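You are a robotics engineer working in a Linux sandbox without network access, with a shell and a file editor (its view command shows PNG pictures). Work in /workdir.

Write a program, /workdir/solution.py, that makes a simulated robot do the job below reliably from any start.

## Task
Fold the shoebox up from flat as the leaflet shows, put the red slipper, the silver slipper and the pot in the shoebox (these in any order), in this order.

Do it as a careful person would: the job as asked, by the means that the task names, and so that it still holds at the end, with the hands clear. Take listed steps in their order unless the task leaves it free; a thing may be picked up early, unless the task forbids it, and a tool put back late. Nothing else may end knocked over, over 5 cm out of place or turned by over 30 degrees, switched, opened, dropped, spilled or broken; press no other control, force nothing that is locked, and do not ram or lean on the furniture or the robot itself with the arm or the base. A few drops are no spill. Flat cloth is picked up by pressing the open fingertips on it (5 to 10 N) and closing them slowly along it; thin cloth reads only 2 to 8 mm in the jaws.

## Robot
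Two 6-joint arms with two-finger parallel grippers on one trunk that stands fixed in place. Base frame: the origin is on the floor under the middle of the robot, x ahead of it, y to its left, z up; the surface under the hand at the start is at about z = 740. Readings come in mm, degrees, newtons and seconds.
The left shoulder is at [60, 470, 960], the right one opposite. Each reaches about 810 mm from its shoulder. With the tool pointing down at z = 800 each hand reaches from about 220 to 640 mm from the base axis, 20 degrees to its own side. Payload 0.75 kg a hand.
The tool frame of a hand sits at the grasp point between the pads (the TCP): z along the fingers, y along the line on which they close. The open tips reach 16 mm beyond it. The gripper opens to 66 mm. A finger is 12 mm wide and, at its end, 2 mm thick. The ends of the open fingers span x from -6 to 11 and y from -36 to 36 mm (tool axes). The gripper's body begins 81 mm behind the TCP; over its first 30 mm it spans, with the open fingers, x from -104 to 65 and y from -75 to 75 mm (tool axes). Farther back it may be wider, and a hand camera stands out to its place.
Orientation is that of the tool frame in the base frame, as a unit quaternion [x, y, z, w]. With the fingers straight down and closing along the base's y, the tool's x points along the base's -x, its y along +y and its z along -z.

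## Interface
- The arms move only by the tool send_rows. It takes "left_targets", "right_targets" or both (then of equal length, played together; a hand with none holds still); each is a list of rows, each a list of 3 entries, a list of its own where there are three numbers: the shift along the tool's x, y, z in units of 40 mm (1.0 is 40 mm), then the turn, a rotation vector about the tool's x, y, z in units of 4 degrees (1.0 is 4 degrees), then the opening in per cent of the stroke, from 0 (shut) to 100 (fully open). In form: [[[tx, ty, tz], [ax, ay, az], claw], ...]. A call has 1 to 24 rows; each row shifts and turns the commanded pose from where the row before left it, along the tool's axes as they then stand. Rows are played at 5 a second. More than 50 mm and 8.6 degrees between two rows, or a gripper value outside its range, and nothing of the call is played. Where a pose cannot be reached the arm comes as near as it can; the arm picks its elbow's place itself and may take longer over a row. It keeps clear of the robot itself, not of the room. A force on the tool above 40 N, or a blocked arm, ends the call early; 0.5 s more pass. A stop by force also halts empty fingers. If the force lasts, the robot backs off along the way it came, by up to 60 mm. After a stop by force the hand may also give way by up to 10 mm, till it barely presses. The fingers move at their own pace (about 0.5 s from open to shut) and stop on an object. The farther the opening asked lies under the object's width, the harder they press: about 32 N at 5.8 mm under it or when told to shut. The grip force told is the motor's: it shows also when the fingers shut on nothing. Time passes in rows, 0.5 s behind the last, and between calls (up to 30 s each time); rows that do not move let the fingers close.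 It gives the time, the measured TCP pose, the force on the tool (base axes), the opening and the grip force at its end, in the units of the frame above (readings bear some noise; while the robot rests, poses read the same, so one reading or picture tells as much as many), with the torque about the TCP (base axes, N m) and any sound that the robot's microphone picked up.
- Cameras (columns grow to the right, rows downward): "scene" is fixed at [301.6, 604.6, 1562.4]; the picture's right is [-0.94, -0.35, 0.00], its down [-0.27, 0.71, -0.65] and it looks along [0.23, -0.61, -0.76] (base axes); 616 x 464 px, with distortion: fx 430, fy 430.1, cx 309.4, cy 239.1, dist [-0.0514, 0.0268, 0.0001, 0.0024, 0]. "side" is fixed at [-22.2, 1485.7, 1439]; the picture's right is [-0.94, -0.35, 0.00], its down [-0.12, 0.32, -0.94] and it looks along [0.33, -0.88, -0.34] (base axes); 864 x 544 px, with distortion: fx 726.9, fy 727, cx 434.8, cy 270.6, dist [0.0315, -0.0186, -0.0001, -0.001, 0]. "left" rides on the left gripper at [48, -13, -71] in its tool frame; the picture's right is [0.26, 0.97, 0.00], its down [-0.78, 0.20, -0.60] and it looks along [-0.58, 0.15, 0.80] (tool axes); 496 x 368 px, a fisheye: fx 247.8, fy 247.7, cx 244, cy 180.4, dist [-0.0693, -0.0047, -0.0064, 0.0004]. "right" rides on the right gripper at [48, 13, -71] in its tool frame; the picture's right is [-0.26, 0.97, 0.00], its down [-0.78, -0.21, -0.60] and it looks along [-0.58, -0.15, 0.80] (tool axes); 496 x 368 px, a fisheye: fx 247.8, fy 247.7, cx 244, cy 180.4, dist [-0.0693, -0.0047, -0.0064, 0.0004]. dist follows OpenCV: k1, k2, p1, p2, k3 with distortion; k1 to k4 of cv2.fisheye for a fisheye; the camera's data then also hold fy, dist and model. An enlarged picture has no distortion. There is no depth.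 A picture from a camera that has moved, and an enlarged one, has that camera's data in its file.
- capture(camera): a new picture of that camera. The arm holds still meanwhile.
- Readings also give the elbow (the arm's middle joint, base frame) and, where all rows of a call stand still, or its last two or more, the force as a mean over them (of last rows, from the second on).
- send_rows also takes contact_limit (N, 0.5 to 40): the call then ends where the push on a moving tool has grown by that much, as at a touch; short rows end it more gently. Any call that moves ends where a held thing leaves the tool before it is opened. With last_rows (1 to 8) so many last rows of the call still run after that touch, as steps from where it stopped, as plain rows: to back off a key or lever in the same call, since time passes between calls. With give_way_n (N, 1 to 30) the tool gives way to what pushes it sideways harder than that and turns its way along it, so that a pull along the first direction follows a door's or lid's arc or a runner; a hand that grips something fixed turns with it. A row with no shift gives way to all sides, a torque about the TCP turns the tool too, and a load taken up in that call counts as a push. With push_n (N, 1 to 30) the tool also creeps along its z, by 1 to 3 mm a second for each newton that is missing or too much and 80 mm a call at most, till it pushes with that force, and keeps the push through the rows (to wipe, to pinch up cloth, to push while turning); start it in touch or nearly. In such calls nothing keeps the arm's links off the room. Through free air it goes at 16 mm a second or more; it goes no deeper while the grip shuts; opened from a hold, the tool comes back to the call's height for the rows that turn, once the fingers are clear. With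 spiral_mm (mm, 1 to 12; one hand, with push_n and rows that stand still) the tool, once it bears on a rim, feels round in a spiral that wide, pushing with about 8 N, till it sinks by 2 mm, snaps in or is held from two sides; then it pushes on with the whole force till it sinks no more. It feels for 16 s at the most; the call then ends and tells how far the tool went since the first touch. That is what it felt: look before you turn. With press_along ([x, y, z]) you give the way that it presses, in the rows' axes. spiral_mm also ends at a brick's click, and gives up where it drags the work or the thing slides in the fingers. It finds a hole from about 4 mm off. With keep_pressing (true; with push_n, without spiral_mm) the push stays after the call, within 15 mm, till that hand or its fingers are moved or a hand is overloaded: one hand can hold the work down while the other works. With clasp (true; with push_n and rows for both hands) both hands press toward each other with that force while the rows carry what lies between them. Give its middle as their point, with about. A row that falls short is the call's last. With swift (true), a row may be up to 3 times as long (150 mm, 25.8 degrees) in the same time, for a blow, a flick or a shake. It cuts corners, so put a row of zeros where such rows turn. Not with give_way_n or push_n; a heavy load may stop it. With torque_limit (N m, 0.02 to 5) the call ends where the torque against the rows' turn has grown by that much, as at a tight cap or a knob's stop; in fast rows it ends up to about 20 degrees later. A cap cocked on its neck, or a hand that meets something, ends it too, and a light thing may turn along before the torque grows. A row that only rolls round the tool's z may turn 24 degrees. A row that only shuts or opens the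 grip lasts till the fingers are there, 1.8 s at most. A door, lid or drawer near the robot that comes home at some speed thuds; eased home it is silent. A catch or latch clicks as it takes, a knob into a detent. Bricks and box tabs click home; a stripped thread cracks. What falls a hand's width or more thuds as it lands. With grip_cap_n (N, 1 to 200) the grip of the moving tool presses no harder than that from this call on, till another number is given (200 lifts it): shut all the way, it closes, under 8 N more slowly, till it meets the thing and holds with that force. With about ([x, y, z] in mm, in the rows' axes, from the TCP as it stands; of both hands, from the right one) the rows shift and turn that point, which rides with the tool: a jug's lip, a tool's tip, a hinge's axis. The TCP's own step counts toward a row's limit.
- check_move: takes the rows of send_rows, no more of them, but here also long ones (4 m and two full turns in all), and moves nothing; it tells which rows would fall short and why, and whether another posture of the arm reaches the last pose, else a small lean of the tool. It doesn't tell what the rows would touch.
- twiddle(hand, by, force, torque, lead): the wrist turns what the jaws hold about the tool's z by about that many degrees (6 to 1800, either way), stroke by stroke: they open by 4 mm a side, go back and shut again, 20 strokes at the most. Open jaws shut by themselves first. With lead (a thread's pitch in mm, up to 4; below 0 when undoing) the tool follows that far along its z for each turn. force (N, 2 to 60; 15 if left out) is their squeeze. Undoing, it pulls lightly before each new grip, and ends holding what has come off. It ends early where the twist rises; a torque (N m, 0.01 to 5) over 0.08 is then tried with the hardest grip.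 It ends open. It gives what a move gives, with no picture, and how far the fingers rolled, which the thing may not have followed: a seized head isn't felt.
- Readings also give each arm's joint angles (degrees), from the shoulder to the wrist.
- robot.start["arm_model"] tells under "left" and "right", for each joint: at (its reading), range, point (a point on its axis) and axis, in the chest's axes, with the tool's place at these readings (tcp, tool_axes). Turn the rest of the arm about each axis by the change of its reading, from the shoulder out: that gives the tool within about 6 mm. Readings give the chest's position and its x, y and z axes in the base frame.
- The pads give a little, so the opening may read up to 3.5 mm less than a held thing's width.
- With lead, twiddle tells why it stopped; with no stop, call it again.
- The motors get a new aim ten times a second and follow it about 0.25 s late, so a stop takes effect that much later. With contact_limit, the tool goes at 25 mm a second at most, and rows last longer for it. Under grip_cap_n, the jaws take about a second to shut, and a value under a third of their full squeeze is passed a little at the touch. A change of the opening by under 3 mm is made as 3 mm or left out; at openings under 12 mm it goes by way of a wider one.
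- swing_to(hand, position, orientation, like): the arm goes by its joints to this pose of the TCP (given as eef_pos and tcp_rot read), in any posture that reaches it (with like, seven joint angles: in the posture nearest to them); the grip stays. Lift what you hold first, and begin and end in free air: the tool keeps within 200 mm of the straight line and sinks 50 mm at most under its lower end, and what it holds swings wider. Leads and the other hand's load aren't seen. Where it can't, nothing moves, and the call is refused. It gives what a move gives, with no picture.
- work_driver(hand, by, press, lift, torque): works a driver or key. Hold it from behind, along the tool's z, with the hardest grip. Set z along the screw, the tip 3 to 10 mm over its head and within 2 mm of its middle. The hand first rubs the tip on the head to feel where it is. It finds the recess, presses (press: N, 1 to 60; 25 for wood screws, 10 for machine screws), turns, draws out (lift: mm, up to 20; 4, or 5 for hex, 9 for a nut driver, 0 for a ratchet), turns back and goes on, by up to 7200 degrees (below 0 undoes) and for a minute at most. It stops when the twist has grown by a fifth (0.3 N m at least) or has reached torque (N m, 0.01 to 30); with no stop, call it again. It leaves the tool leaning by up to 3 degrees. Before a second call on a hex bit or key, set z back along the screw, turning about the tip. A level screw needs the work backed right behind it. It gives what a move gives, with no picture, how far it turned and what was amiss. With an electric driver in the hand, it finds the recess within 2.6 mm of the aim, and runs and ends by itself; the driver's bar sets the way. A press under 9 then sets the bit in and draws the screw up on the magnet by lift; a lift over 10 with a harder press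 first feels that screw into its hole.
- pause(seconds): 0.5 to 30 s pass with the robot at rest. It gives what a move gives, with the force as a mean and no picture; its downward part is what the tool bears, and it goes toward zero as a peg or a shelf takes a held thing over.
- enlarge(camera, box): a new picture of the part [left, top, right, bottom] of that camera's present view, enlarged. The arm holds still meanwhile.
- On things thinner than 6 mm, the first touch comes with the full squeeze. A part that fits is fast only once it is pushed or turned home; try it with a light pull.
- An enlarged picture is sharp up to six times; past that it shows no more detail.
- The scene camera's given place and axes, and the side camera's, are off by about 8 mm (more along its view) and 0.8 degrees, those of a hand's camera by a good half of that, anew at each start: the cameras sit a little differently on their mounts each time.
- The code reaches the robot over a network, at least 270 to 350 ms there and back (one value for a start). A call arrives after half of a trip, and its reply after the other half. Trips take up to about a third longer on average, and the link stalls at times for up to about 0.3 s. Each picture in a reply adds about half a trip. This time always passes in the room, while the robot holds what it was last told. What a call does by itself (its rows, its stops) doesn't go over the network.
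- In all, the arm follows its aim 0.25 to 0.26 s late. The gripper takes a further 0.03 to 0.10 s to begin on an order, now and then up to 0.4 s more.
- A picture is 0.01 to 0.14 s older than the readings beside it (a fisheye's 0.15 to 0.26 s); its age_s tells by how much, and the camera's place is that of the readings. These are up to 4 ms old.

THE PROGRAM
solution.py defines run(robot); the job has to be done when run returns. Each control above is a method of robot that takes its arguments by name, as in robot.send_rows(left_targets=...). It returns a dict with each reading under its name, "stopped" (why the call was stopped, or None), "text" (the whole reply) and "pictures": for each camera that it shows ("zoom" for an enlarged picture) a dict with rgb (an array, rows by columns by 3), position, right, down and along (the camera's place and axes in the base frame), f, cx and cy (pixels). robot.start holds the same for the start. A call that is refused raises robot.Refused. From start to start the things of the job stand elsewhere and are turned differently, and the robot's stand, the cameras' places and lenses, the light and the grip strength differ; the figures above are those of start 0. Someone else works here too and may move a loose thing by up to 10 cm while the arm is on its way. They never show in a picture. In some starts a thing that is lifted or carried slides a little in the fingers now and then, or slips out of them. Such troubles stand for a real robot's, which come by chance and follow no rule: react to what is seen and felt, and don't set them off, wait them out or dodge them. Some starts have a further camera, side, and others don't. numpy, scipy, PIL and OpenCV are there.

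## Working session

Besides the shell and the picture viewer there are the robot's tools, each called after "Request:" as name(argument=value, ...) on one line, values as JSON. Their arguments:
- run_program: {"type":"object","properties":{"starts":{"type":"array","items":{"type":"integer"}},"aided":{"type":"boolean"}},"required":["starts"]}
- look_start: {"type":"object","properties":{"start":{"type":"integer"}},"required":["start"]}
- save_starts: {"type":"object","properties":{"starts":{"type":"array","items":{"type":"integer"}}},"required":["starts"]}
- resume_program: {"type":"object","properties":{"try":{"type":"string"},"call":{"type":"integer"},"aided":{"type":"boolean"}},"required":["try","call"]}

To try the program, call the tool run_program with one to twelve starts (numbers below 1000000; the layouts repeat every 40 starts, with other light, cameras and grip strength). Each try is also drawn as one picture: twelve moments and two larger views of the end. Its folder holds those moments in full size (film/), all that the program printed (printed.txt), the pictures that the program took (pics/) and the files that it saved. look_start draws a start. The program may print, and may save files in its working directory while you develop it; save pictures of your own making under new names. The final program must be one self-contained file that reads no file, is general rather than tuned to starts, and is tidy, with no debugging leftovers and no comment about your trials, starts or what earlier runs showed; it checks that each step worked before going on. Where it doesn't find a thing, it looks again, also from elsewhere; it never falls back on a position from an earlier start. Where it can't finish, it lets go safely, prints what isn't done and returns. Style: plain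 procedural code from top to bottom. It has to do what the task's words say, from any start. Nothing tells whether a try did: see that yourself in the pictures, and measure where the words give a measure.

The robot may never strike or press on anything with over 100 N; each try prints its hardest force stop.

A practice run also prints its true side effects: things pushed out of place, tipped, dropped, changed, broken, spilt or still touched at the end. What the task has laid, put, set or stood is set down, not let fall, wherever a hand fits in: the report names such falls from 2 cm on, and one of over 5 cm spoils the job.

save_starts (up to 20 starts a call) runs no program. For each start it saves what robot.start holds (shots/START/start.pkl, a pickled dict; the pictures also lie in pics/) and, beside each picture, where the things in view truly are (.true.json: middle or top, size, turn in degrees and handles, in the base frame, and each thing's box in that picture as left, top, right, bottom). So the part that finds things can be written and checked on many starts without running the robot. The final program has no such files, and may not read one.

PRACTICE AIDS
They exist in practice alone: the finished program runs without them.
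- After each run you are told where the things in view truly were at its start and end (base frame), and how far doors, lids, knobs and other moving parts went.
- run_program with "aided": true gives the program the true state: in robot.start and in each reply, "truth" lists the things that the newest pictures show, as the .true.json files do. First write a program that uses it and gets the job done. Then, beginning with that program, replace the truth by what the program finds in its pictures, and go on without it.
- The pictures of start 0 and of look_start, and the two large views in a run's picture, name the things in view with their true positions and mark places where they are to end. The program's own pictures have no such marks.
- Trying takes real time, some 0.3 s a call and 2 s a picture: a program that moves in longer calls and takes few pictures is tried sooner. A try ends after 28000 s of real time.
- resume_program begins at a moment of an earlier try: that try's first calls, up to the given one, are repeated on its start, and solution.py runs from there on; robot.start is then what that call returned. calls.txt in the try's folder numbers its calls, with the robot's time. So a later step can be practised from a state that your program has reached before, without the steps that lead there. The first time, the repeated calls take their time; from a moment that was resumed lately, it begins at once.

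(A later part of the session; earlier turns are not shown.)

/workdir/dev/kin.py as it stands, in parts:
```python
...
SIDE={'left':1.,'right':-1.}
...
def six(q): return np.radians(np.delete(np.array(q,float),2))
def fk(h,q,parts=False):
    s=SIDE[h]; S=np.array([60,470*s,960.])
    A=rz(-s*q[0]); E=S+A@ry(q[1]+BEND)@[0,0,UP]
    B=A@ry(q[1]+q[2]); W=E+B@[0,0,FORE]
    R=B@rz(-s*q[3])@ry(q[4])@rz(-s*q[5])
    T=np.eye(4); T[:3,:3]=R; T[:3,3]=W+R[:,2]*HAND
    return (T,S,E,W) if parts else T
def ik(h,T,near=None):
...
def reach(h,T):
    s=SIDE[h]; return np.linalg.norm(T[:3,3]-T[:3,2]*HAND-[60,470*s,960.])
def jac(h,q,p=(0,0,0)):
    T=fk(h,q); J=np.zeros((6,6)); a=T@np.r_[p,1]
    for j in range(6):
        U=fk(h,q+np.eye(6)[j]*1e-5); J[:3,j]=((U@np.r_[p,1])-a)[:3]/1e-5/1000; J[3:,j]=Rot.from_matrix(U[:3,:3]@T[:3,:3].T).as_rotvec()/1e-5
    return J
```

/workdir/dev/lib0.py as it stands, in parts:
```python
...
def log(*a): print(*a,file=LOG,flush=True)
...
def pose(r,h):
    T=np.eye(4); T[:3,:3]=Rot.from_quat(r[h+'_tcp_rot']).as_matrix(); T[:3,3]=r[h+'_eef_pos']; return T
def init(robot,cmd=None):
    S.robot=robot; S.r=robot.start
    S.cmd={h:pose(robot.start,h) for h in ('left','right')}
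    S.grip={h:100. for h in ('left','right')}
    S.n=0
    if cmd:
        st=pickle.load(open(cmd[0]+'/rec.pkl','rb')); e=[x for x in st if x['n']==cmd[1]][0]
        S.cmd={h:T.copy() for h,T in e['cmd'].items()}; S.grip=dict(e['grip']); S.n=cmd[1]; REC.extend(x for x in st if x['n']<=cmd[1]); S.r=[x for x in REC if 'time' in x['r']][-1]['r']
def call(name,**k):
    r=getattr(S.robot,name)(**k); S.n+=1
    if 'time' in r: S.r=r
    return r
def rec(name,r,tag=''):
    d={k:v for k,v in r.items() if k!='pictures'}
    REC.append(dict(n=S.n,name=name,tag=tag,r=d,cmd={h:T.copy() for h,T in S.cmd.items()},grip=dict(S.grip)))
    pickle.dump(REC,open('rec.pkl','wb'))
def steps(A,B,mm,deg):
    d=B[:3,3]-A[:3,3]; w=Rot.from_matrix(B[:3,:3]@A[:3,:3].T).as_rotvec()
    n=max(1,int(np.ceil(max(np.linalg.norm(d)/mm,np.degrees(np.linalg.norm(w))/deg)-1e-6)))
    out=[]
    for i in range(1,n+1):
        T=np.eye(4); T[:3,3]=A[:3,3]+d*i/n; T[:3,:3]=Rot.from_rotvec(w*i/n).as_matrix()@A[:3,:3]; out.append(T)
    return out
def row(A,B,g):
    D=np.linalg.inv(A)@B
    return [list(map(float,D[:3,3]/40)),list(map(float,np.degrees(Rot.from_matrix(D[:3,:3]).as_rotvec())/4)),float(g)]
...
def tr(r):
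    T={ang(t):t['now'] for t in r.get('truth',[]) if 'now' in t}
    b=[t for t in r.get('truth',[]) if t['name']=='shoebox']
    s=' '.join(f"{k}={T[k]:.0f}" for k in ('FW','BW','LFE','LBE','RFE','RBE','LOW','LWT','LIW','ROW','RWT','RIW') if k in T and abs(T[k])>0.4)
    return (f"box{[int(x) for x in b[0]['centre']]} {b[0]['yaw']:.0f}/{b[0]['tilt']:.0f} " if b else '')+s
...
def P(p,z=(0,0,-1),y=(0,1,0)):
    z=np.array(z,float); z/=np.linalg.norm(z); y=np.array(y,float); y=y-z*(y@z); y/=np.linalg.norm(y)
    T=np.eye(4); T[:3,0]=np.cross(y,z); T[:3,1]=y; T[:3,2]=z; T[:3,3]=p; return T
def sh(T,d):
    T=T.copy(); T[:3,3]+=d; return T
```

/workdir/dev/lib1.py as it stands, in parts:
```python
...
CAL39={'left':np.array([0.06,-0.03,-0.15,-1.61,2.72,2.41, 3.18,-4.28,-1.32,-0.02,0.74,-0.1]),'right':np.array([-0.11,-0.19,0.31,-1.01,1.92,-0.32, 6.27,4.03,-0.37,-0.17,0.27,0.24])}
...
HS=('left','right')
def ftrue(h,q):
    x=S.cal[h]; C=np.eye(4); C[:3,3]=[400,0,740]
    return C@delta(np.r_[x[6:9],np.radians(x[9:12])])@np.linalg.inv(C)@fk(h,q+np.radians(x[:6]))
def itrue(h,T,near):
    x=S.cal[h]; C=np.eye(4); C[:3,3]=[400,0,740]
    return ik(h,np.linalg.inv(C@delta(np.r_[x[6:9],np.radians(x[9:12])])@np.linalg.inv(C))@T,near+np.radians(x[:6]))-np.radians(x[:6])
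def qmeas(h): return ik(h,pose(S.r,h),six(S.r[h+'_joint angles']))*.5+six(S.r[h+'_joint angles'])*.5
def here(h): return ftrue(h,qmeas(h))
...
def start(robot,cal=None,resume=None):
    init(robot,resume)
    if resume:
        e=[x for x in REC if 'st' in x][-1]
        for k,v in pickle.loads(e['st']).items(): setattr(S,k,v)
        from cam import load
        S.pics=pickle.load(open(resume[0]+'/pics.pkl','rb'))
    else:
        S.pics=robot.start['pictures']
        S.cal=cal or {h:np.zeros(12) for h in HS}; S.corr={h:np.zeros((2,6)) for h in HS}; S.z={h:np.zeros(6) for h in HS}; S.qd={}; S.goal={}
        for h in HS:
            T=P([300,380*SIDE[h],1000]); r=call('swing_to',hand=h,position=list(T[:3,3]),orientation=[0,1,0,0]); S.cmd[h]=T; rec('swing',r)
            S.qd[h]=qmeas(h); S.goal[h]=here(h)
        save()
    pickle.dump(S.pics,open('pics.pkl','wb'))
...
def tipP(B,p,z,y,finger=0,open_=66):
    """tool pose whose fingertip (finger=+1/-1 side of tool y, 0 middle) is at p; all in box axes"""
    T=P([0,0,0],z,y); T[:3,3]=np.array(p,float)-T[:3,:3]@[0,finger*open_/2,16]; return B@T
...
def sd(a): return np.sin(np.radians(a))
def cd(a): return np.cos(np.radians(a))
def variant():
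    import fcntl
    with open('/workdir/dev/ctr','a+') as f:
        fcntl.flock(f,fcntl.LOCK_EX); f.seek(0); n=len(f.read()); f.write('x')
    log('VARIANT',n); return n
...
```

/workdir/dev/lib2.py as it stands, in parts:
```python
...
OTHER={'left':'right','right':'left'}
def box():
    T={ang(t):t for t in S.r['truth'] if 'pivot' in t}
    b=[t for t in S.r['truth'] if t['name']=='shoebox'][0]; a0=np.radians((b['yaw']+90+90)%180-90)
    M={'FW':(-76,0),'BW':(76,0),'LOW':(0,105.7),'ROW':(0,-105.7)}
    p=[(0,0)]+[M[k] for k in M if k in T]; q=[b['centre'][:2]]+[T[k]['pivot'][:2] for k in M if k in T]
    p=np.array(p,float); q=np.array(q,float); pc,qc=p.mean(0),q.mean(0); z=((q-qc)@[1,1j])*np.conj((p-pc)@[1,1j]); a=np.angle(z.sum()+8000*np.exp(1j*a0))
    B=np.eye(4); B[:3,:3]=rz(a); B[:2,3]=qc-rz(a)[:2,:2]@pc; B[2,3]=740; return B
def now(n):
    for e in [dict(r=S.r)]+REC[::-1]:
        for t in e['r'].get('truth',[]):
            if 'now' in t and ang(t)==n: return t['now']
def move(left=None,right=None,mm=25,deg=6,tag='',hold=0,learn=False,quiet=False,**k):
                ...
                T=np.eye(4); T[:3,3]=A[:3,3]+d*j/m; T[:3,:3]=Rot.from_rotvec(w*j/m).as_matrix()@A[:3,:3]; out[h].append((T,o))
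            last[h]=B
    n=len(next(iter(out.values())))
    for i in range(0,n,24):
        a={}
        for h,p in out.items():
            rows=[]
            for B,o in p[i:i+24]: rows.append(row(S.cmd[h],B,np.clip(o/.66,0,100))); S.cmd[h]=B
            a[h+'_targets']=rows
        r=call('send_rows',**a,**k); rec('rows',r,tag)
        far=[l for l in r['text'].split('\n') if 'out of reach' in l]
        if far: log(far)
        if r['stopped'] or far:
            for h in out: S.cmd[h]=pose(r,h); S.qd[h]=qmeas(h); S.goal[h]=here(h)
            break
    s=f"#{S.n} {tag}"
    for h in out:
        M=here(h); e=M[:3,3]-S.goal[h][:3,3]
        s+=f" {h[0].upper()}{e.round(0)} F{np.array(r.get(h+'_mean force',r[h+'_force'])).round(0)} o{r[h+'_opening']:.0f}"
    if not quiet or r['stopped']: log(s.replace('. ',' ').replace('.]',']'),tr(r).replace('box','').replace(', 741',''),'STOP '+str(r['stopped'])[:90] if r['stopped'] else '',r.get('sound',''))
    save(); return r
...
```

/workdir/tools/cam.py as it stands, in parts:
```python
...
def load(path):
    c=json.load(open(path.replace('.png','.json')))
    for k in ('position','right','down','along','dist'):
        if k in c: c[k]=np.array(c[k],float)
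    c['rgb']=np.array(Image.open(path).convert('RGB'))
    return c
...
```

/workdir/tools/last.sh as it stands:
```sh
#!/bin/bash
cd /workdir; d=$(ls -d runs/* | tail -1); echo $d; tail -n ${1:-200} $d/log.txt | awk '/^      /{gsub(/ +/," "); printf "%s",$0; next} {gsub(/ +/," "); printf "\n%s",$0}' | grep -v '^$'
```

View /workdir/view/m.png

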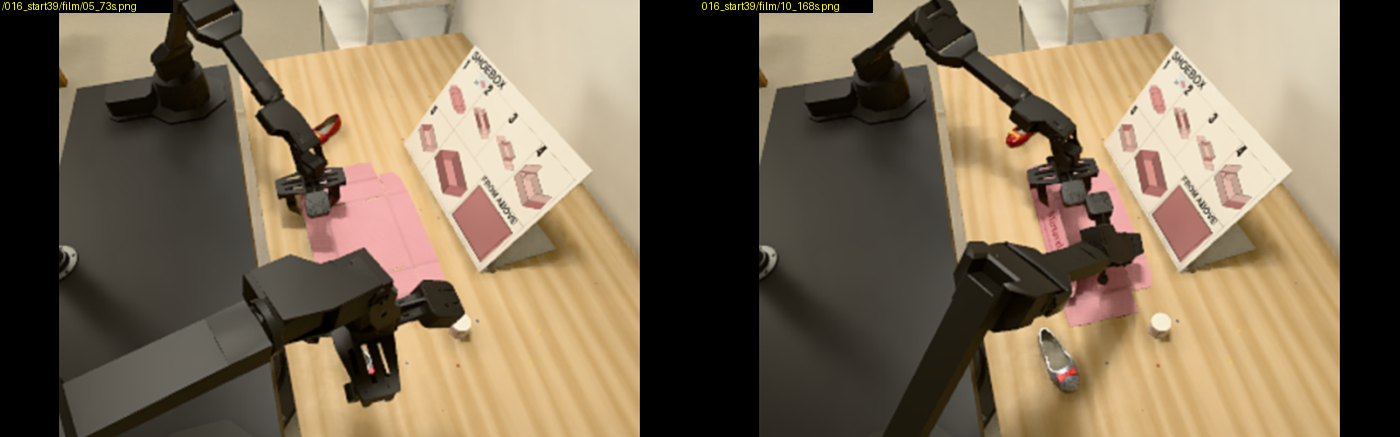

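```bash
cd /workdir; cat > dev/lib3.py <<'E'
from lib0 import *
from kin import *
from vis0 import delta
from lib1 import CAL39,HS,ftrue,itrue,sd,cd,tipP,variant
from lib2 import box,now,OTHER
KP=np.array([210,330,300,85,85,15.])
def qmeas(h): return ik(h,pose(S.r,h),six(S.r[h+'_joint angles']))
def here(h): return ftrue(h,qmeas(h))
def tip(h,B,finger=0): return (np.linalg.inv(B)@here(h)@[0,finger*S.r[h+'_opening']/2,16,1])[:3]
def grav(h,q):
    def U(q):
        T,S,E,W=fk(h,q,True); return (0.8*(S[2]+E[2])/2+0.7*(E[2]+W[2])/2+0.9*(W[2]+T[2,2]*80-T[2,0]*8))*9.81e-3
    u=U(q); return -np.array([(U(q+np.eye(6)[j]*1e-4)-u)/1e-4 for j in range(6)])
def lag(h,q,z):
    g=grav(h,q)
    return np.radians(np.array([0,-.19,-.09,-.69,-.64,0])*g+[0,0,0,0,-.1,-.1]+z*(np.array([.16,.63,.39,.16,.2,.24])+np.array([0,.07,0,.2,.19,0])*abs(g)))
def save():
    REC[-1]['st']=pickle.dumps({k:getattr(S,k) for k in ('cal','z','qd','goal','cmd','grip','F')}); pickle.dump(REC,open('rec.pkl','wb'))
def start(robot,cal=None,resume=None):
    init(robot,resume)
    if resume:
        e=[x for x in REC if 'st' in x][-1]
        for k,v in pickle.loads(e['st']).items(): setattr(S,k,v)
        S.pics=pickle.load(open(resume[0]+'/pics.pkl','rb'))
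    else:
        S.pics=robot.start['pictures']
        S.cal=cal or {h:np.zeros(12) for h in HS}; S.z={h:np.zeros(6) for h in HS}; S.qd={}; S.goal={}; S.F={h:np.zeros(3) for h in HS}
        for h in HS:
            T=P([300,300*SIDE[h],1000],y=[SIDE[h],0,0]); r=call('swing_to',hand=h,position=list(T[:3,3]),orientation=list(Rot.from_matrix(T[:3,:3]).as_quat())); S.cmd[h]=T; rec('swing',r)
            S.qd[h]=qmeas(h); S.goal[h]=here(h)
        save()
    pickle.dump(S.pics,open('pics.pkl','wb'))
def move(left=None,right=None,mm=25,deg=6,tag='',hold=0,quiet=False,**k):
    """waypoints: T or (T,opening[,force]) or a list of them"""
    paths={}
    for h,w in (('left',left),('right',right)):
        if w is None: continue
        if not isinstance(w,list): w=[w]
        p=[];A=S.goal[h]; o=S.grip[h]*.66; F=S.F[h]
        for x in w:
            B,o1,F1=(x+(None,))[:3] if isinstance(x,tuple) else (x,None,None)
            B=A if B is None else B; o1=o if o1 is None else o1; F1=F if F1 is None else np.array(F1,float)
            st=steps(A,B,mm,deg)
            n=int(np.linalg.norm(F1-F)/6)
            if len(st)<n: st=steps(A,B,max(1e-3,np.linalg.norm(B[:3,3]-A[:3,3])/n),deg); st+=[B]*(n-len(st))
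            p+=[(T,o+(o1-o)*(i+1)/len(st),F+(F1-F)*(i+1)/len(st)) for i,T in enumerate(st)]; A=B; o=o1; F=F1
        paths[h]=p; S.goal[h]=A; S.grip[h]=o/.66; S.F[h]=F
    n=max(map(len,paths.values()))+hold
    cmds={}
    for h,p in paths.items():
        p+=[p[-1]]*(n-len(p)); cmds[h]=[]; far=max(reach(h,x[0]) for x in p)
        if far>590: log('FAR',h,round(far))
        for T,o,F in p:
            q=itrue(h,T,S.qd[h]); S.z[h]=np.clip(S.z[h]+(q-S.qd[h])/np.radians(.06),-1,1); S.qd[h]=q
            cmds[h].append((fk(h,q+lag(h,q,S.z[h])+(jac(h,q,(0,0,16))[:3].T@F/KP if F.any() else 0)),o))
    out={h:[] for h in cmds}; last=dict(S.cmd)
    for i in range(n):
        m=max(len(steps(last[h],cmds[h][i][0],45,8)) for h in cmds)
        for h in cmds:
            A,(B,o)=last[h],cmds[h][i]; d=B[:3,3]-A[:3,3]; w=Rot.from_matrix(B[:3,:3]@A[:3,:3].T).as_rotvec()
            for j in range(1,m+1):
                T=np.eye(4); T[:3,3]=A[:3,3]+d*j/m; T[:3,:3]=Rot.from_rotvec(w*j/m).as_matrix()@A[:3,:3]; out[h].append((T,o))
            last[h]=B
    n=len(next(iter(out.values())))
    for i in range(0,n,24):
        a={}
        for h,p in out.items():
            rows=[]
            for B,o in p[i:i+24]: rows.append(row(S.cmd[h],B,np.clip(o/.66,0,100))); S.cmd[h]=B
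            a[h+'_targets']=rows
        r=call('send_rows',**a,**k); rec('rows',r,tag)
        far=[l for l in r['text'].split('\n') if 'out of reach' in l]
        if far: log(far)
        if r['stopped'] or far:
            for h in out: S.cmd[h]=pose(r,h); S.qd[h]=qmeas(h); S.goal[h]=here(h); S.F[h]=np.zeros(3)
            break
    s=f"#{S.n} {tag}"
    for h in out:
        M=here(h); e=M[:3,3]-S.goal[h][:3,3]
        s+=f" {h[0].upper()}{e.round(0)} F{np.array(r.get(h+'_mean force',r[h+'_force'])).round(0)} o{r[h+'_opening']:.0f}"
    if not quiet or r['stopped']: log(s.replace('. ',' ').replace('.]',']'),tr(r).replace('box','').replace(', 741',''),'STOP '+str(r['stopped'])[:90] if r['stopped'] else '',r.get('sound',''))
    save(); return r
def H(h,w,**k): return move(**{h:w},**k)
DOWN=[0,0,-1]; Z=np.zeros(3)
def travel(h,T,o=66,z=130):
    A=S.goal[h]; up=lambda T:sh(T,[0,0,max(0,756+z-T[2,3])])
    H(h,[up(A),(up(T),o)],mm=40,deg=8,quiet=True)
def park(h): travel(h,P([300,340*SIDE[h],950],y=[SIDE[h],0,0]))
def pinP(h,B,u,v,z,lean):
    s=SIDE[h]; return tipP(B,[u,v,z],[0,-s*sd(lean),-cd(lean)],[-s,0,0],0)
def pin(h,u,v,o=60,lean=25,F=15):
    B=box(); travel(h,pinP(h,B,u,v,70,lean),o); H(h,pinP(h,B,u,v,15,lean),mm=15,quiet=True); H(h,[pinP(h,B,u,v,2,lean),(None,None,[0,0,-F])],mm=5,tag='pin')
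def unpin(h): H(h,[(None,None,Z),sh(S.goal[h],[0,0,15]),sh(S.goal[h],[0,0,90])],mm=15,quiet=True)
E
cat > solution.py <<'E'
import sys,time; sys.path.insert(0,'/workdir/dev')
from lib3 import *
def lift(h,su,v,name,lean=0,tilt=5,push=6,top=40):
    s=SIDE[h]; y=np.array([s,0,0]); f=su*s; B=box(); n=B[:3,0]*su
    zax=Rot.from_rotvec([0,np.radians(tilt)*su,0]).apply([0,-s*sd(lean),-cd(lean)]); y=Rot.from_rotvec([0,np.radians(tilt)*su,0]).apply(y)
    def L(d,z): return tipP(B,[su*d,v,z],zax,y,f,66)
    def rep(): log('      ',tip(h,box(),f)[[0,2]],tip(h,box(),-f)[[0,2]],'A',now(name))
    travel(h,L(141,60)); H(h,L(141,12),mm=12,tag='pre'); H(h,[L(141,0),(None,None,[0,0,-4])],mm=4,tag='down'); rep()
    H(h,[L(133,0),(None,None,[0,0,-4]-n*push)],mm=3,tag='push'); rep()
    for t0,t1 in ((0,6),(6,15),(15,top)):
        H(h,[(L(76+57*cd(t),57*sd(t)),None,-n*push) for t in np.linspace(t0,t1,5)],mm=3,tag=f'lift{t1}'); rep()
    H(h,[(None,None,Z),L(145,57*sd(top)),L(145,80)],mm=8,tag='away'); rep()
def run(robot):
    start(robot,CAL39)
    pin('right',0,-60)
    lift('left',-1,75,'FW')
    lift('left',1,85,'BW',lean=15)
E
```

```text
(no output)
```

Request:
run_program(starts=[39], aided=true)

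```text
start 39: the program ran to its end; ended at 51 s after 21 calls; force stops 0; side effects: none; picture: runs/020_start39/film.png
truly, at the start (base frame, mm): shoebox middle [411.0, -17.0, 741.0], turned -91.0 degrees; red slipper middle [403.0, 336.0, 758.0], turned -56.0 degrees; shoebox inside top [415.0, -17.0, 742.0], turned -91.0 degrees; silver slipper middle [327.0, -298.0, 758.0], turned 14.0 degrees; pot middle [534.0, -286.0, 759.0], turned -86.0 degrees; shoebox left front ear middle [311.0, 123.0, 741.0], turned to 0.0 degrees (shut 90.0, open 0.0); shoebox right front ear middle [305.0, -152.0, 741.0], turned to 0.0 degrees (shut 90.0, open 0.0); shoebox right outer wall middle [408.0, -152.0, 741.0], turned to 0.0 degrees (shut 90.0, open 0.0); shoebox right wall top middle [407.0, -182.0, 741.0], turned to 0.0 degrees (shut 90.0, open 0.0); shoebox front wall middle [307.0, -15.0, 741.0], turned to 0.0 degrees (shut 90.0, open 0.0); shoebox right inner wall middle [407.0, -213.0, 741.0], turned to 0.0 degrees (shut 90.0, open 0.0); shoebox left outer wall middle [414.0, 117.0, 741.0], turned to 0.0 degrees (shut 90.0, open 0.0); shoebox left wall top middle [415.0, 148.0, 741.0], turned to 0.0 degrees (shut 90.0, open 0.0); shoebox left inner wall middle [416.0, 178.0, 741.0], turned to 0.0 degrees (shut 90.0, open 0.0); shoebox right back ear middle [511.0, -157.0, 741.0], turned to 0.0 degrees (shut 90.0, open 0.0); shoebox left back ear middle [517.0, 118.0, 741.0], turned to 0.0 degrees (shut 90.0, open 0.0)
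truly, at the end (base frame, mm): shoebox middle [410.0, -20.0, 741.0], turned -92.0 degrees; red slipper middle [403.0, 336.0, 758.0], turned -56.0 degrees; shoebox inside top [414.0, -20.0, 742.0], turned -92.0 degrees; silver slipper middle [327.0, -298.0, 758.0], turned 14.0 degrees; pot middle [534.0, -286.0, 759.0], turned -86.0 degrees; shoebox left back ear middle [518.0, 114.0, 741.0], turned to 0.0 degrees (shut 90.0, open 0.0); shoebox back wall middle [515.0, -23.0, 741.0], turned to -0.0 degrees (shut 90.0, open 0.0); shoebox leaflet middle [711.0, 37.0, 873.0], turned -86.0 degrees; shoebox left outer wall middle [415.0, 114.0, 741.0], turned to 0.0 degrees (shut 90.0, open 0.0); shoebox right outer wall middle [406.0, -154.0, 741.0], turned to 0.0 degrees (shut 90.0, open 0.0); shoebox right wall top middle [405.0, -185.0, 741.0], turned to -0.0 degrees (shut 90.0, open 0.0); shoebox left wall top middle [416.0, 145.0, 741.0], turned to 0.0 degrees (shut 90.0, open 0.0); shoebox right inner wall middle [404.0, -216.0, 741.0], turned to -0.0 degrees (shut 90.0, open 0.0); shoebox right front ear middle [303.0, -154.0, 741.0], turned to 0.0 degrees (shut 90.0, open 0.0); shoebox left inner wall middle [417.0, 176.0, 741.0], turned to 0.0 degrees (shut 90.0, open 0.0); shoebox right back ear middle [509.0, -161.0, 741.0], turned to 0.0 degrees (shut 90.0, open 0.0)
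truly, parts that move: shoebox left front ear turns from 90 (shut) to 0 (open) degrees: 0 at the start, 0 to 0 on the way, 0 at the end; shoebox right front ear turns from 90 (shut) to 0 (open) degrees: 0 at the start, 0 to 0 on the way, 0 at the end; shoebox right outer wall turns from 90 (shut) to 0 (open) degrees: 0 at the start, 0 to 0 on the way, 0 at the end; shoebox right wall top turns from 90 (shut) to 0 (open) degrees: 0 at the start, 0 to 0 on the way, -0 at the end; shoebox front wall turns from 90 (shut) to 0 (open) degrees: 0 at the start, 0 to 0 on the way, -0 at the end; shoebox right inner wall turns from 90 (shut) to 0 (open) degrees: 0 at the start, 0 to 0 on the way, -0 at the end; shoebox left outer wall turns from 90 (shut) to 0 (open) degrees: 0 at the start, 0 to 0 on the way, 0 at the end; shoebox left wall top turns from 90 (shut) to 0 (open) degrees: 0 at the start, 0 to 0 on the way, 0 at the end
```

```bash
cd /workdir; tools/last.sh
```

```text
runs/020_start39
['right hand out of reach, approached as far as the arm can: row 19 (row 19: joint 6 at its end (1 is at the shoulder); short by 8.0 mm and 6.0 degrees)']
['right hand out of reach, approached as far as the arm can: row 1 (row 1: joint 6 at its end (1 is at the shoulder); short by 12.0 mm and 4.0 degrees)']
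['right hand out of reach, approached as far as the arm can: row 2 (row 2: joint 6 at its end (1 is at the shoulder); short by 5.0 mm and 2.0 degrees)']
#5 pin R[0 0 0] F[-4 -5 2] o60 [411, -17] -91/0 
#7 pre L[ 1 0 -1] F[ 0 -2 4] o66 [411, -17] -91/0 
#8 down L[ 1 1 -0] F[-2 2 13] o66 [411, -17] -91/0  [-140. 0.] [-74.3 5.6] A 0.0
#9 push L[-2 0 -0] F[-11 10 10] o66 [411, -17] -91/0  [-135.2 0.1] [-69.5 5.2] A 0.0
#10 lift6 L[ 8 -1 4] F[ 0 -2 -5] o66 [417, -18] -93/0  [-131.4 9.3] [-65.8 16. ] A -0.0
#11 lift15 L[9 1 3] F[-2 1 -5] o66 [417, -18] -93/0  [-129.5 17.7] [-63.9 24.3] A -0.0
#12 lift40 L[7 0 3] F[-1 -0 -5] o66 [417, -18] -93/0  [-119.3 39.5] [-53.7 46. ] A -0.0
#13 away L[-1 -0 1] F[-1 1 -5] o66 [417, -18] -93/0  [-153.2 81. ] [-87.6 86.8] A -0.0
FAR left 615
FAR left 613
#15 pre L[ 1 -0 1] F[ 4 -3 3] o66 [417, -18] -93/0 
FAR left 603
#16 down L[ 5 -3 11] F[-21 15 6] o66 [417, -18] -93/0  [146.5 12. ] [80.8 16.3] A 0.0
FAR left 601
#17 push L[-8 -3 1] F[-6 4 -2] o66 [411, -20] -92/0  [131.2 0.8] [65.6 7.5] A -0.0
FAR left 597
#18 lift6 L[-9 -5 -1] F[ 8 -6 -4] o66 [410, -20] -92/0  [130.7 4.1] [65.2 11.1] A -0.0
FAR left 596
#19 lift15 L[-8 -5 -2] F[ 15 -11 -5] o66 [410, -20] -92/0  [130. 11.8] [64.5 18.8] A -0.0
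FAR left 595
#20 lift40 L[-8 -4 -3] F[ 12 -10 -3] o66 [410, -20] -92/0  [118.9 33.4] [53.4 40.4] A -0.0
FAR left 611
#21 away L[ 4 -0 17] F[-8 6 -2] o66 [410, -20] -92/0  [157.3 97.8] [ 91.5 101.8] A -0.0
```

```bash
cd /workdir; cat >> dev/lib3.py <<'E'
def pinP(h,B,u,v,z,lean):
    s=SIDE[h]; return tipP(B,[u,v,z],[0,-s*sd(lean),-cd(lean)],[s,0,0],0)
def boxT(x,y,a):
    B=np.eye(4); B[:3,:3]=rz(np.radians(a)); B[:3,3]=[x,y,740]; return B
def drag(x,y,a,F=10):
    B=box(); E=boxT(x,y,a); L=lambda B,z:{h:pinP(h,B,0,SIDE[h]*130,z,10) for h in HS}
    move(**{h:(T,30) for h,T in L(B,100).items()},mm=40,deg=8,quiet=True); move(**L(B,15),mm=20,quiet=True)
    move(**{h:[T,(None,None,[0,0,-F])] for h,T in L(B,2).items()},mm=5,tag='press')
    move(**L(E,2),mm=8,deg=2,tag='drag')
    move(**{h:[(None,None,Z),T,sh(T,[0,0,80])] for h,T in L(E,15).items()},mm=15,tag='off')
E
python - <<'E'
import re
s=open('/workdir/solution.py').read()
s=s[:s.index('def run')]+'''def run(robot):
    start(robot,CAL39)
    drag(395,5,0)
    pin('right',35,-70,lean=30)
    lift('left',-1,80,'FW')
    unpin('right'); drag(350,20,0)
    pin('right',-35,-70,lean=30)
    lift('left',1,85,'BW',lean=10)
'''
open('/workdir/solution.py','w').write(s)
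E
```

```text
(no output)
```

Request:
run_program(starts=[39], aided=true)

```text
start 39: the program ran to its end; ended at 77 s after 35 calls; force stops 0; side effects: shoebox is still touched; picture: runs/021_start39/film.png
truly, at the start (base frame, mm): shoebox middle [411.0, -17.0, 741.0], turned -91.0 degrees; red slipper middle [403.0, 336.0, 758.0], turned -56.0 degrees; shoebox inside top [415.0, -17.0, 742.0], turned -91.0 degrees; silver slipper middle [327.0, -298.0, 758.0], turned 14.0 degrees; pot middle [534.0, -286.0, 759.0], turned -86.0 degrees; shoebox left front ear middle [311.0, 123.0, 741.0], turned to 0.0 degrees (shut 90.0, open 0.0); shoebox right front ear middle [305.0, -152.0, 741.0], turned to 0.0 degrees (shut 90.0, open 0.0); shoebox right outer wall middle [408.0, -152.0, 741.0], turned to 0.0 degrees (shut 90.0, open 0.0); shoebox right wall top middle [407.0, -182.0, 741.0], turned to 0.0 degrees (shut 90.0, open 0.0); shoebox front wall middle [307.0, -15.0, 741.0], turned to 0.0 degrees (shut 90.0, open 0.0); shoebox right inner wall middle [407.0, -213.0, 741.0], turned to 0.0 degrees (shut 90.0, open 0.0); shoebox left outer wall middle [414.0, 117.0, 741.0], turned to 0.0 degrees (shut 90.0, open 0.0); shoebox left wall top middle [415.0, 148.0, 741.0], turned to 0.0 degrees (shut 90.0, open 0.0); shoebox left inner wall middle [416.0, 178.0, 741.0], turned to 0.0 degrees (shut 90.0, open 0.0); shoebox right back ear middle [511.0, -157.0, 741.0], turned to 0.0 degrees (shut 90.0, open 0.0); shoebox left back ear middle [517.0, 118.0, 741.0], turned to 0.0 degrees (shut 90.0, open 0.0)
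truly, at the end (base frame, mm): shoebox middle [355.0, 21.0, 741.0], turned -90.0 degrees; red slipper middle [403.0, 336.0, 758.0], turned -56.0 degrees; shoebox inside top [359.0, 21.0, 742.0], turned -90.0 degrees; silver slipper middle [327.0, -298.0, 758.0], turned 14.0 degrees; pot middle [534.0, -286.0, 759.0], turned -86.0 degrees; shoebox right outer wall middle [355.0, -114.0, 741.0], turned to 0.0 degrees (shut 90.0, open 0.0); shoebox right front ear middle [252.0, -117.0, 741.0], turned to 0.0 degrees (shut 90.0, open 0.0); shoebox right wall top middle [355.0, -144.0, 741.0], turned to 0.5 degrees (shut 90.0, open 0.0); shoebox front wall middle [250.0, 20.0, 741.0], turned to 0.5 degrees (shut 90.0, open 0.0); shoebox left back ear middle [457.0, 159.0, 741.0], turned to 0.1 degrees (shut 90.0, open 0.0); shoebox right inner wall middle [356.0, -175.0, 741.0], turned to -0.0 degrees (shut 90.0, open 0.0); shoebox back wall middle [459.0, 21.0, 741.0], turned to -0.0 degrees (shut 90.0, open 0.0); shoebox right back ear middle [458.0, -116.0, 741.0], turned to 0.0 degrees (shut 90.0, open 0.0); shoebox left outer wall middle [354.0, 155.0, 741.0], turned to 0.1 degrees (shut 90.0, open 0.0); shoebox left wall top middle [354.0, 186.0, 741.0], turned to 0.3 degrees (shut 90.0, open 0.0); shoebox left inner wall middle [354.0, 217.0, 741.0], turned to -0.0 degrees (shut 90.0, open 0.0)
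truly, parts that move: shoebox left front ear turns from 90 (shut) to 0 (open) degrees: 0 at the start, 0 to 0 on the way, -0 at the end; shoebox right front ear turns from 90 (shut) to 0 (open) degrees: 0 at the start, 0 to 0 on the way, 0 at the end; shoebox right outer wall turns from 90 (shut) to 0 (open) degrees: 0 at the start, 0 to 0.1 on the way, 0 at the end; shoebox right wall top turns from 90 (shut) to 0 (open) degrees: 0 at the start, 0 to 0.5 on the way, 0.5 at the end; shoebox front wall turns from 90 (shut) to 0 (open) degrees: 0 at the start, 0 to 0.5 on the way, 0.5 at the end; shoebox right inner wall turns from 90 (shut) to 0 (open) degrees: 0 at the start, 0 to 0 on the way, -0 at the end; shoebox left outer wall turns from 90 (shut) to 0 (open) degrees: 0 at the start, 0 to 0.2 on the way, 0.1 at the end; shoebox left wall top turns from 90 (shut) to 0 (open) degrees: 0 at the start, 0 to 0.3 on the way, 0.3 at the end
```

```bash
cd /workdir; tools/last.sh
```

```text
runs/021_start39
#5 press L[-1 1 0] F[-2 0 13] o30 R[-2 1 1] F[ 1 0 12] o30 [411, -17] -91/0 
#6 drag L[ 0 -0 1] F[ 8 -8 -0] o30 R[ 4 -7 1] F[-2 -9 13] o30 [403, -4] -91/0 RWT=0 
#7 off L[ 1 -1 -1] F[-0 1 -5] o30 R[ 1 0 -1] F[-0 -1 -5] o30 [402, -2] -91/0 RWT=0 
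#10 pin R[4 1 4] F[-2 -2 18] o60 [403, -1] -91/0 RWT=0 
#12 pre L[ 1 0 -2] F[ 0 -1 2] o66 [403, -1] -91/0 
#13 down L[1 0 0] F[ 0 -1 11] o66 [403, -1] -91/0  [-139.7 0.3] [-74. 6.1] A 0.1
#14 push L[-3 0 -0] F[-8 5 4] o66 [403, -1] -91/0  [-136.1 0.2] [-70.4 5.4] A 0.1
#15 lift6 L[ 7 -0 3] F[-0 2 -5] o66 [404, 0] -91/0 FW=0  [-127.5 8.5] [-61.9 14.8] A 0.5
#16 lift15 L[7 0 2] F[-2 2 -5] o66 [404, 0] -91/0 FW=0  [-125.4 16.8] [-59.8 23.2] A 0.5
#17 lift40 L[7 0 2] F[-1 2 -6] o66 [404, 0] -91/0 FW=0  [-114.4 38.5] [-48.9 45. ] A 0.5
#18 away L[-0 -1 0] F[-1 2 -5] o66 [404, 0] -91/0 FW=0  [-146.6 80.1] [-81. 85.8] A 0.5
#22 press L[-1 1 0] F[-1 2 14] o30 R[-0 -0 1] F[ 2 1 16] o30 [404, -1] -91/0 
#23 drag L[ 2 -0 1] F[ 8 -6 2] o29 R[ 3 -2 2] F[7 4 4] o30 [355, 18] -90/0 FW=0 RWT=0 
#24 off L[-2 0 1] F[-1 1 -6] o30 R[1 0 0] F[ 1 -0 -5] o30 [354, 18] -90/0 FW=0 RWT=0 
#27 pin R[1 2 5] F[-4 -6 20] o60 [355, 20] -90/0 FW=0 RWT=0 
#29 pre L[0 0 1] F[ 2 -1 3] o66 [355, 20] -90/0 FW=0 RWT=0 
#30 down L[-0 1 -0] F[-5 4 8] o66 [355, 20] -90/0 FW=0 RWT=0  [140.6 -0.1] [75. 5.7] A 0.1
#31 push L[-2 0 0] F[12 -5 -3] o66 [355, 20] -90/0 FW=0 RWT=0  [131. 0.2] [65.4 6.1] A 0.1
#32 lift6 L[-10 -2 -3] F[ 5 -5 -5] o66 [354, 21] -90/0 FW=0 RWT=0  [124.4 2.6] [58.9 9.8] A -0.0
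#33 lift15 L[-9 -2 -3] F[ 9 -5 -6] o66 [355, 21] -90/0 FW=0 RWT=0  [123.2 11.5] [57.7 18.4] A -0.0
#34 lift40 L[-9 -3 -2] F[ 9 -8 -3] o66 [355, 21] -90/0 FW=0 RWT=0  [111.6 34.1] [46.1 41. ] A -0.0
#35 away L[-0 0 0] F[-1 0 -5] o66 [355, 21] -90/0 FW=0 RWT=0  [145.7 80.2] [80. 85.9] A -0.0
```

```bash
cd /workdir; python - <<'E'
s=open('dev/lib3.py').read()
s=s.replace("tag='',hold=0,quiet=False,**k):","tag='',hold=0,quiet=False,ramp=0,**k):")
s=s.replace("""        for T,o,F in p:
""","""        if ramp:
            z1=.8*np.clip((itrue(h,p[min(5,len(p)-1)][0],S.qd[h])-S.qd[h])/np.radians(.06),-1,1); z0=S.z[h]; q=S.qd[h]
            for i in range(1,ramp+1): S.z[h]=z0+(z1-z0)*i/ramp; cmds[h].append((fk(h,q+lag(h,q,S.z[h])),p[0][1]))
        for T,o,F in p:
""")
s=s.replace("    for i in range(n):\n        m=max","    for i in range(n+ramp):\n        m=max")
open('dev/lib3.py','w').write(s)
E
cat > solution.py <<'E'
import sys,time; sys.path.insert(0,'/workdir/dev')
from lib3 import *
def lift(h,su,v,name,lean=0,tilt=5,cap_=3,sp=.5,top=8):
    log('=== tilt',tilt,'cap',cap_,'sp',sp,'lean',lean)
    s=SIDE[h]; y=np.array([s,0,0]); f=su*s; B=box(); n=B[:3,0]*su
    zax=Rot.from_rotvec([0,np.radians(tilt)*su,0]).apply([0,-s*sd(lean),-cd(lean)]); y=Rot.from_rotvec([0,np.radians(tilt)*su,0]).apply(y)
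    def L(d,z): return tipP(B,[su*d,v,z],zax,y,f,66)
    def rep(): log('      ',tip(h,box(),f)[[0,2]],S.r[h+'_opening'],'A',now(name),end_())
    def end_(): return ';'
    H(h,(L(138,30),66),quiet=True,grip_cap_n=200); H(h,L(138,8),mm=12,quiet=True); H(h,[L(138,0),(None,None,[0,0,-2])],mm=3,tag='down'); rep()
    H(h,(None,50),hold=3,grip_cap_n=max(cap_,5),quiet=True); rep()
    H(h,(None,30),hold=2,grip_cap_n=cap_,quiet=True); rep()
    H(h,[(L(138,.5),None,Z)],mm=.1,ramp=6,quiet=True); rep()
    H(h,L(138,3),mm=sp,quiet=True); rep()
    H(h,L(138,top),mm=sp*2,quiet=True); rep()
    H(h,(None,66),hold=2,quiet=True,grip_cap_n=200); H(h,L(138,30),quiet=True)
def run(robot):
    start(robot,CAL39)
    pin('right',35,-70,lean=30)
    B=box(); travel('left',tipP(B,[-105,80,40],DOWN,[1,0,0]))
    for tilt,c,sp in ((5,3,.5),(5,1.5,.5),(5,6,.5),(9,3,.5),(15,3,.5),(25,3,.5),(5,3,2),(5,10,.5)):
        lift('left',-1,80,'FW',tilt=tilt,cap_=c,sp=sp)
E
```

```text
(no output)
```

Request:
run_program(starts=[39], aided=true)

```text
start 39: the program ran to its end; ended at 194 s after 86 calls; force stops 0; side effects: shoebox is still touched; picture: runs/022_start39/film.png
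truly, at the start (base frame, mm): shoebox middle [411.0, -17.0, 741.0], turned -91.0 degrees; red slipper middle [403.0, 336.0, 758.0], turned -56.0 degrees; shoebox inside top [415.0, -17.0, 742.0], turned -91.0 degrees; silver slipper middle [327.0, -298.0, 758.0], turned 14.0 degrees; pot middle [534.0, -286.0, 759.0], turned -86.0 degrees; shoebox left front ear middle [311.0, 123.0, 741.0], turned to 0.0 degrees (shut 90.0, open 0.0); shoebox right front ear middle [305.0, -152.0, 741.0], turned to 0.0 degrees (shut 90.0, open 0.0); shoebox right outer wall middle [408.0, -152.0, 741.0], turned to 0.0 degrees (shut 90.0, open 0.0); shoebox right wall top middle [407.0, -182.0, 741.0], turned to 0.0 degrees (shut 90.0, open 0.0); shoebox front wall middle [307.0, -15.0, 741.0], turned to 0.0 degrees (shut 90.0, open 0.0); shoebox right inner wall middle [407.0, -213.0, 741.0], turned to 0.0 degrees (shut 90.0, open 0.0); shoebox left outer wall middle [414.0, 117.0, 741.0], turned to 0.0 degrees (shut 90.0, open 0.0); shoebox left wall top middle [415.0, 148.0, 741.0], turned to 0.0 degrees (shut 90.0, open 0.0); shoebox left inner wall middle [416.0, 178.0, 741.0], turned to 0.0 degrees (shut 90.0, open 0.0); shoebox right back ear middle [511.0, -157.0, 741.0], turned to 0.0 degrees (shut 90.0, open 0.0); shoebox left back ear middle [517.0, 118.0, 741.0], turned to 0.0 degrees (shut 90.0, open 0.0)
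truly, at the end (base frame, mm): shoebox middle [438.0, -18.0, 741.0], turned -105.0 degrees; red slipper middle [403.0, 336.0, 758.0], turned -56.0 degrees; shoebox inside top [442.0, -19.0, 742.0], turned -105.0 degrees; silver slipper middle [327.0, -298.0, 758.0], turned 14.0 degrees; pot middle [534.0, -286.0, 759.0], turned -86.0 degrees; shoebox right outer wall middle [402.0, -148.0, 741.0], turned to 0.1 degrees (shut 90.0, open 0.0); shoebox left front ear middle [375.0, 142.0, 741.0], turned to 0.3 degrees (shut 90.0, open 0.0); shoebox front wall middle [337.0, 9.0, 741.0], turned to 0.2 degrees (shut 90.0, open 0.0); shoebox right back ear middle [501.0, -178.0, 741.0], turned to 0.1 degrees (shut 90.0, open 0.0); shoebox right wall top middle [394.0, -178.0, 741.0], turned to -0.0 degrees (shut 90.0, open 0.0); shoebox back wall middle [539.0, -46.0, 741.0], turned to 0.2 degrees (shut 90.0, open 0.0); shoebox right inner wall middle [386.0, -207.0, 741.0], turned to -0.0 degrees (shut 90.0, open 0.0); shoebox left outer wall middle [473.0, 112.0, 741.0], turned to 0.2 degrees (shut 90.0, open 0.0); shoebox right front ear middle [302.0, -124.0, 741.0], turned to 0.1 degrees (shut 90.0, open 0.0); shoebox left wall top middle [481.0, 141.0, 741.0], turned to -0.2 degrees (shut 90.0, open 0.0); shoebox left inner wall middle [489.0, 171.0, 741.0], turned to -0.1 degrees (shut 90.0, open 0.0)
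truly, parts that move: shoebox left front ear turns from 90 (shut) to 0 (open) degrees: 0 at the start, 0 to 0.3 on the way, 0.3 at the end; shoebox right front ear turns from 90 (shut) to 0 (open) degrees: 0 at the start, 0 to 0.1 on the way, 0.1 at the end; shoebox right outer wall turns from 90 (shut) to 0 (open) degrees: 0 at the start, 0 to 0.1 on the way, 0.1 at the end; shoebox right wall top turns from 90 (shut) to 0 (open) degrees: 0 at the start, 0 to 0 on the way, -0 at the end; shoebox front wall turns from 90 (shut) to 0 (open) degrees: 0 at the start, 0 to 6.3 on the way, 0.2 at the end; shoebox right inner wall turns from 90 (shut) to 0 (open) degrees: 0 at the start, 0 to 0 on the way, -0 at the end; shoebox left outer wall turns from 90 (shut) to 0 (open) degrees: 0 at the start, 0 to 0.3 on the way, 0.2 at the end; shoebox left wall top turns from 90 (shut) to 0 (open) degrees: 0 at the start, -0.2 to 0 on the way, -0.2 at the end
```

```bash
cd /workdir; tools/last.sh
```

```text
runs/022_start39
#5 pin R[1 2 4] F[-3 -4 20] o60 [412, -16] -91/0 
=== tilt 5 cap 3 sp 0.5 lean 0
#9 down L[-1 -1 0] F[ 1 -3 11] o66 [412, -16] -91/0  [-138.5 0.1] 65.9 A 0.0 ; [-137.2 0. ] 50.9 A 0.0 ; [-137.1 0. ] 50.7 A 0.0 ; [-126.4 3.6] 29.4 A 0.0 ; [-125.8 4.5] 29.4 A 0.0 ; [-125. 10.3] 29.4 A 0.0 ;
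=== tilt 5 cap 1.5 sp 0.5 lean 0
#19 down L[ 1 2 -0] F[-0 1 11] o66 [415, -15] -93/0  [-137.1 -0.1] 65.9 A 0.0 ; [-133.7 -0.1] 50.4 A 0.0 ; [-133.5 0. ] 50.2 A 0.0 ; [-133.5 1.1] 50.0 A 0.4 ; [-134. 2.] 50.0 A 0.4 ; [-121.9 10.5] 30.6 A 0.3 ;
=== tilt 5 cap 6 sp 0.5 lean 0
#29 down L[ 1 3 -0] F[ 0 -0 10] o66 [415, -15] -93/0  [-136.8 -0.1] 65.9 A 0.3 ; [-135. 0.] 51.9 A 0.3 ; [-133.5 -0.1] 31.0 A 0.0 ; [-133.1 1.1] 30.8 A 0.7 ; [-130.6 3.4] 30.2 A 0.5 ; [-130.3 7.8] 30.2 A 0.5 ;
=== tilt 9 cap 3 sp 0.5 lean 0
#39 down L[1 1 0] F[ 2 -4 14] o66 [421, -15] -95/0  [-136.9 0.2] 65.9 A 0.4 ; [-133.9 0.1] 49.6 A 0.4 ; [-133.3 0.2] 43.1 A 0.8 ; [-133.4 1.3] 39.3 A 1.7 ; [-133.5 2.1] 36.3 A 2.7 ; [-133.4 5.9] 36.3 A 6.3 ;
=== tilt 15 cap 3 sp 0.5 lean 0
#49 down L[0 2 0] F[-0 -1 14] o66 [424, -16] -97/0  [-138.1 0.3] 65.9 A 0.1 ; [-134.6 0.1] 51.5 A 0.1 ; [-133.4 0.4] 30.0 A 0.1 ; [-129.9 5. ] 29.6 A 0.0 ; [-128.9 7.2] 29.6 A 0.0 ; [-128.7 11.7] 29.6 A 0.0 ;
=== tilt 25 cap 3 sp 0.5 lean 0
#59 down L[1 3 1] F[-1 5 8] o66 [428, -16] -99/0  [-137. 1.] 65.7 A 0.0 ; [-133.7 0.9] 50.9 A 0.0 ; [-130.1 3. ] 31.2 A -0.0 ; [-128.5 7.5] 31.2 A 0.0 ; [-127.9 10.2] 31.2 A 0.0 ; [-127.3 15.3] 31.2 A 0.0 ;
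=== tilt 5 cap 3 sp 2 lean 0
#69 down L[ 0 4 -1] F[ 0 -0 14] o66 [430, -17] -101/0  [-138.8 -0.3] 65.9 A 0.0 ; [-138. -0.3] 58.5 A 0.0 ; [-138. -0.2] 58.3 A 0.0 ; [-133.9 1.7] 41.6 A 0.2 ; [-125.7 4.5] 31.0 A 0.0 ; [-124.5 9.2] 31.0 A 0.0 ;
=== tilt 5 cap 10 sp 0.5 lean 0
#79 down L[ 1 4 -0] F[-1 1 13] o66 [433, -17] -102/0  [-137.7 -0.1] 65.9 A 0.0 ; [-135. -0.1] 51.7 A 0.0 ; [-134.1 -0.3] 31.2 A 0.0 ; [-134. 0.6] 31.0 A 0.3 ; [-133.7 1.5] 31.0 A 0.3 ; [-130.3 9.3] 30.2 A 0.2 ;
```

```bash
cd /workdir; cat > solution.py <<'E'
import sys,time; sys.path.insert(0,'/workdir/dev')
from lib3 import *
def frame(h,su,lean,tilt):
    s=SIDE[h]; R=Rot.from_rotvec([0,np.radians(tilt)*su,0])
    return R.apply([0,-s*sd(lean),-cd(lean)]),R.apply([s,0,0])
def lift(h,su,v,name,lean=0,tilt=5,cap_=3,sp=.5,top=8):
    log('=== tilt',tilt,'cap',cap_,'sp',sp,'lean',lean)
    s=SIDE[h]; f=su*s; B=box(); n=B[:3,0]*su; zax,y=frame(h,su,lean,tilt); z0=5*sd(lean)
    def L(d,z): return tipP(B,[su*d,v,z+z0],zax,y,f,66)
    def rep(): log('      ',tip(h,box(),f)[[0,2]],round(S.r[h+'_opening']),'A',now(name),';')
    H(h,(L(139,30),66),quiet=True,grip_cap_n=200); H(h,[L(139,8)],mm=12,quiet=True); H(h,[L(139,0),(None,None,[0,0,-1])],mm=3,tag='down'); rep()
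    H(h,(L(131,0),None,-n*9+[0,0,-1]),mm=2,quiet=True); rep()
    H(h,(None,0),hold=2,grip_cap_n=cap_,quiet=True); rep()
    H(h,[(L(131,z),None,-n*6) for z in np.arange(sp,3.1,sp)],quiet=True); rep()
    H(h,L(131,top),mm=1,quiet=True); rep()
    H(h,(None,66,Z),hold=2,quiet=True,grip_cap_n=200); H(h,L(138,30),quiet=True)
def sweep(h,su,v,name,lean=0,cap_=3,N=8,top=10):
    log('=== sweep cap',cap_,'N',N,'lean',lean)
    s=SIDE[h]; f=su*s; B=box(); n=B[:3,0]*su; z0=5*sd(lean)
    def L(d,z,t):
        zax,y=frame(h,su,lean,t)
        return tipP(B,[su*d,v,z+z0],zax,y,f,66) if t>1.5 else tipP(B,[su*(d-66),v,z+z0+1.7],zax,y,-f,66)
    def rep(): log('      ',tip(h,box(),f)[[0,2]],round(S.r[h+'_opening']),'A',now(name),';')
    F=np.array([0,0,-N])
    H(h,(L(138,30,5),66),quiet=True,grip_cap_n=200); H(h,[L(138,8,5)],mm=12,quiet=True); H(h,[L(138,0,5),(None,None,F)],mm=3,tag='down'); rep()
    H(h,(L(130,0,5),None,F-n*10),mm=2,quiet=True); rep()
    H(h,[(L(130-i*.8,0,t),0,F-n*10) for i,t in enumerate(np.arange(4.5,-2.1,-.5))],grip_cap_n=cap_,quiet=True); rep()
    H(h,(L(118,0,-top),None,F),deg=1.5,quiet=True); rep()
    H(h,(None,66,Z),hold=2,quiet=True,grip_cap_n=200); H(h,L(118,30,-top),quiet=True)
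def run(robot):
    start(robot,CAL39)
    pin('right',70,-25,lean=35,o=20)
    B=box(); travel('left',tipP(B,[-105,60,40],DOWN,[1,0,0]))
    for lean,tilt,c,sp in ((0,5,3,.5),(0,8,4,.5),(15,5,3,.5),(15,5,4,1),(25,5,3,.5)):
        lift('left',-1,50,'FW',tilt=tilt,cap_=c,sp=sp,lean=lean)
    unpin('right'); park('right')
    for lean,c,N in ((0,3,6),(0,4,10),(15,3,6),(15,4,10)):
        sweep('left',-1,50,'FW',lean=lean,cap_=c,N=N)
E
```

```text
(no output)
```

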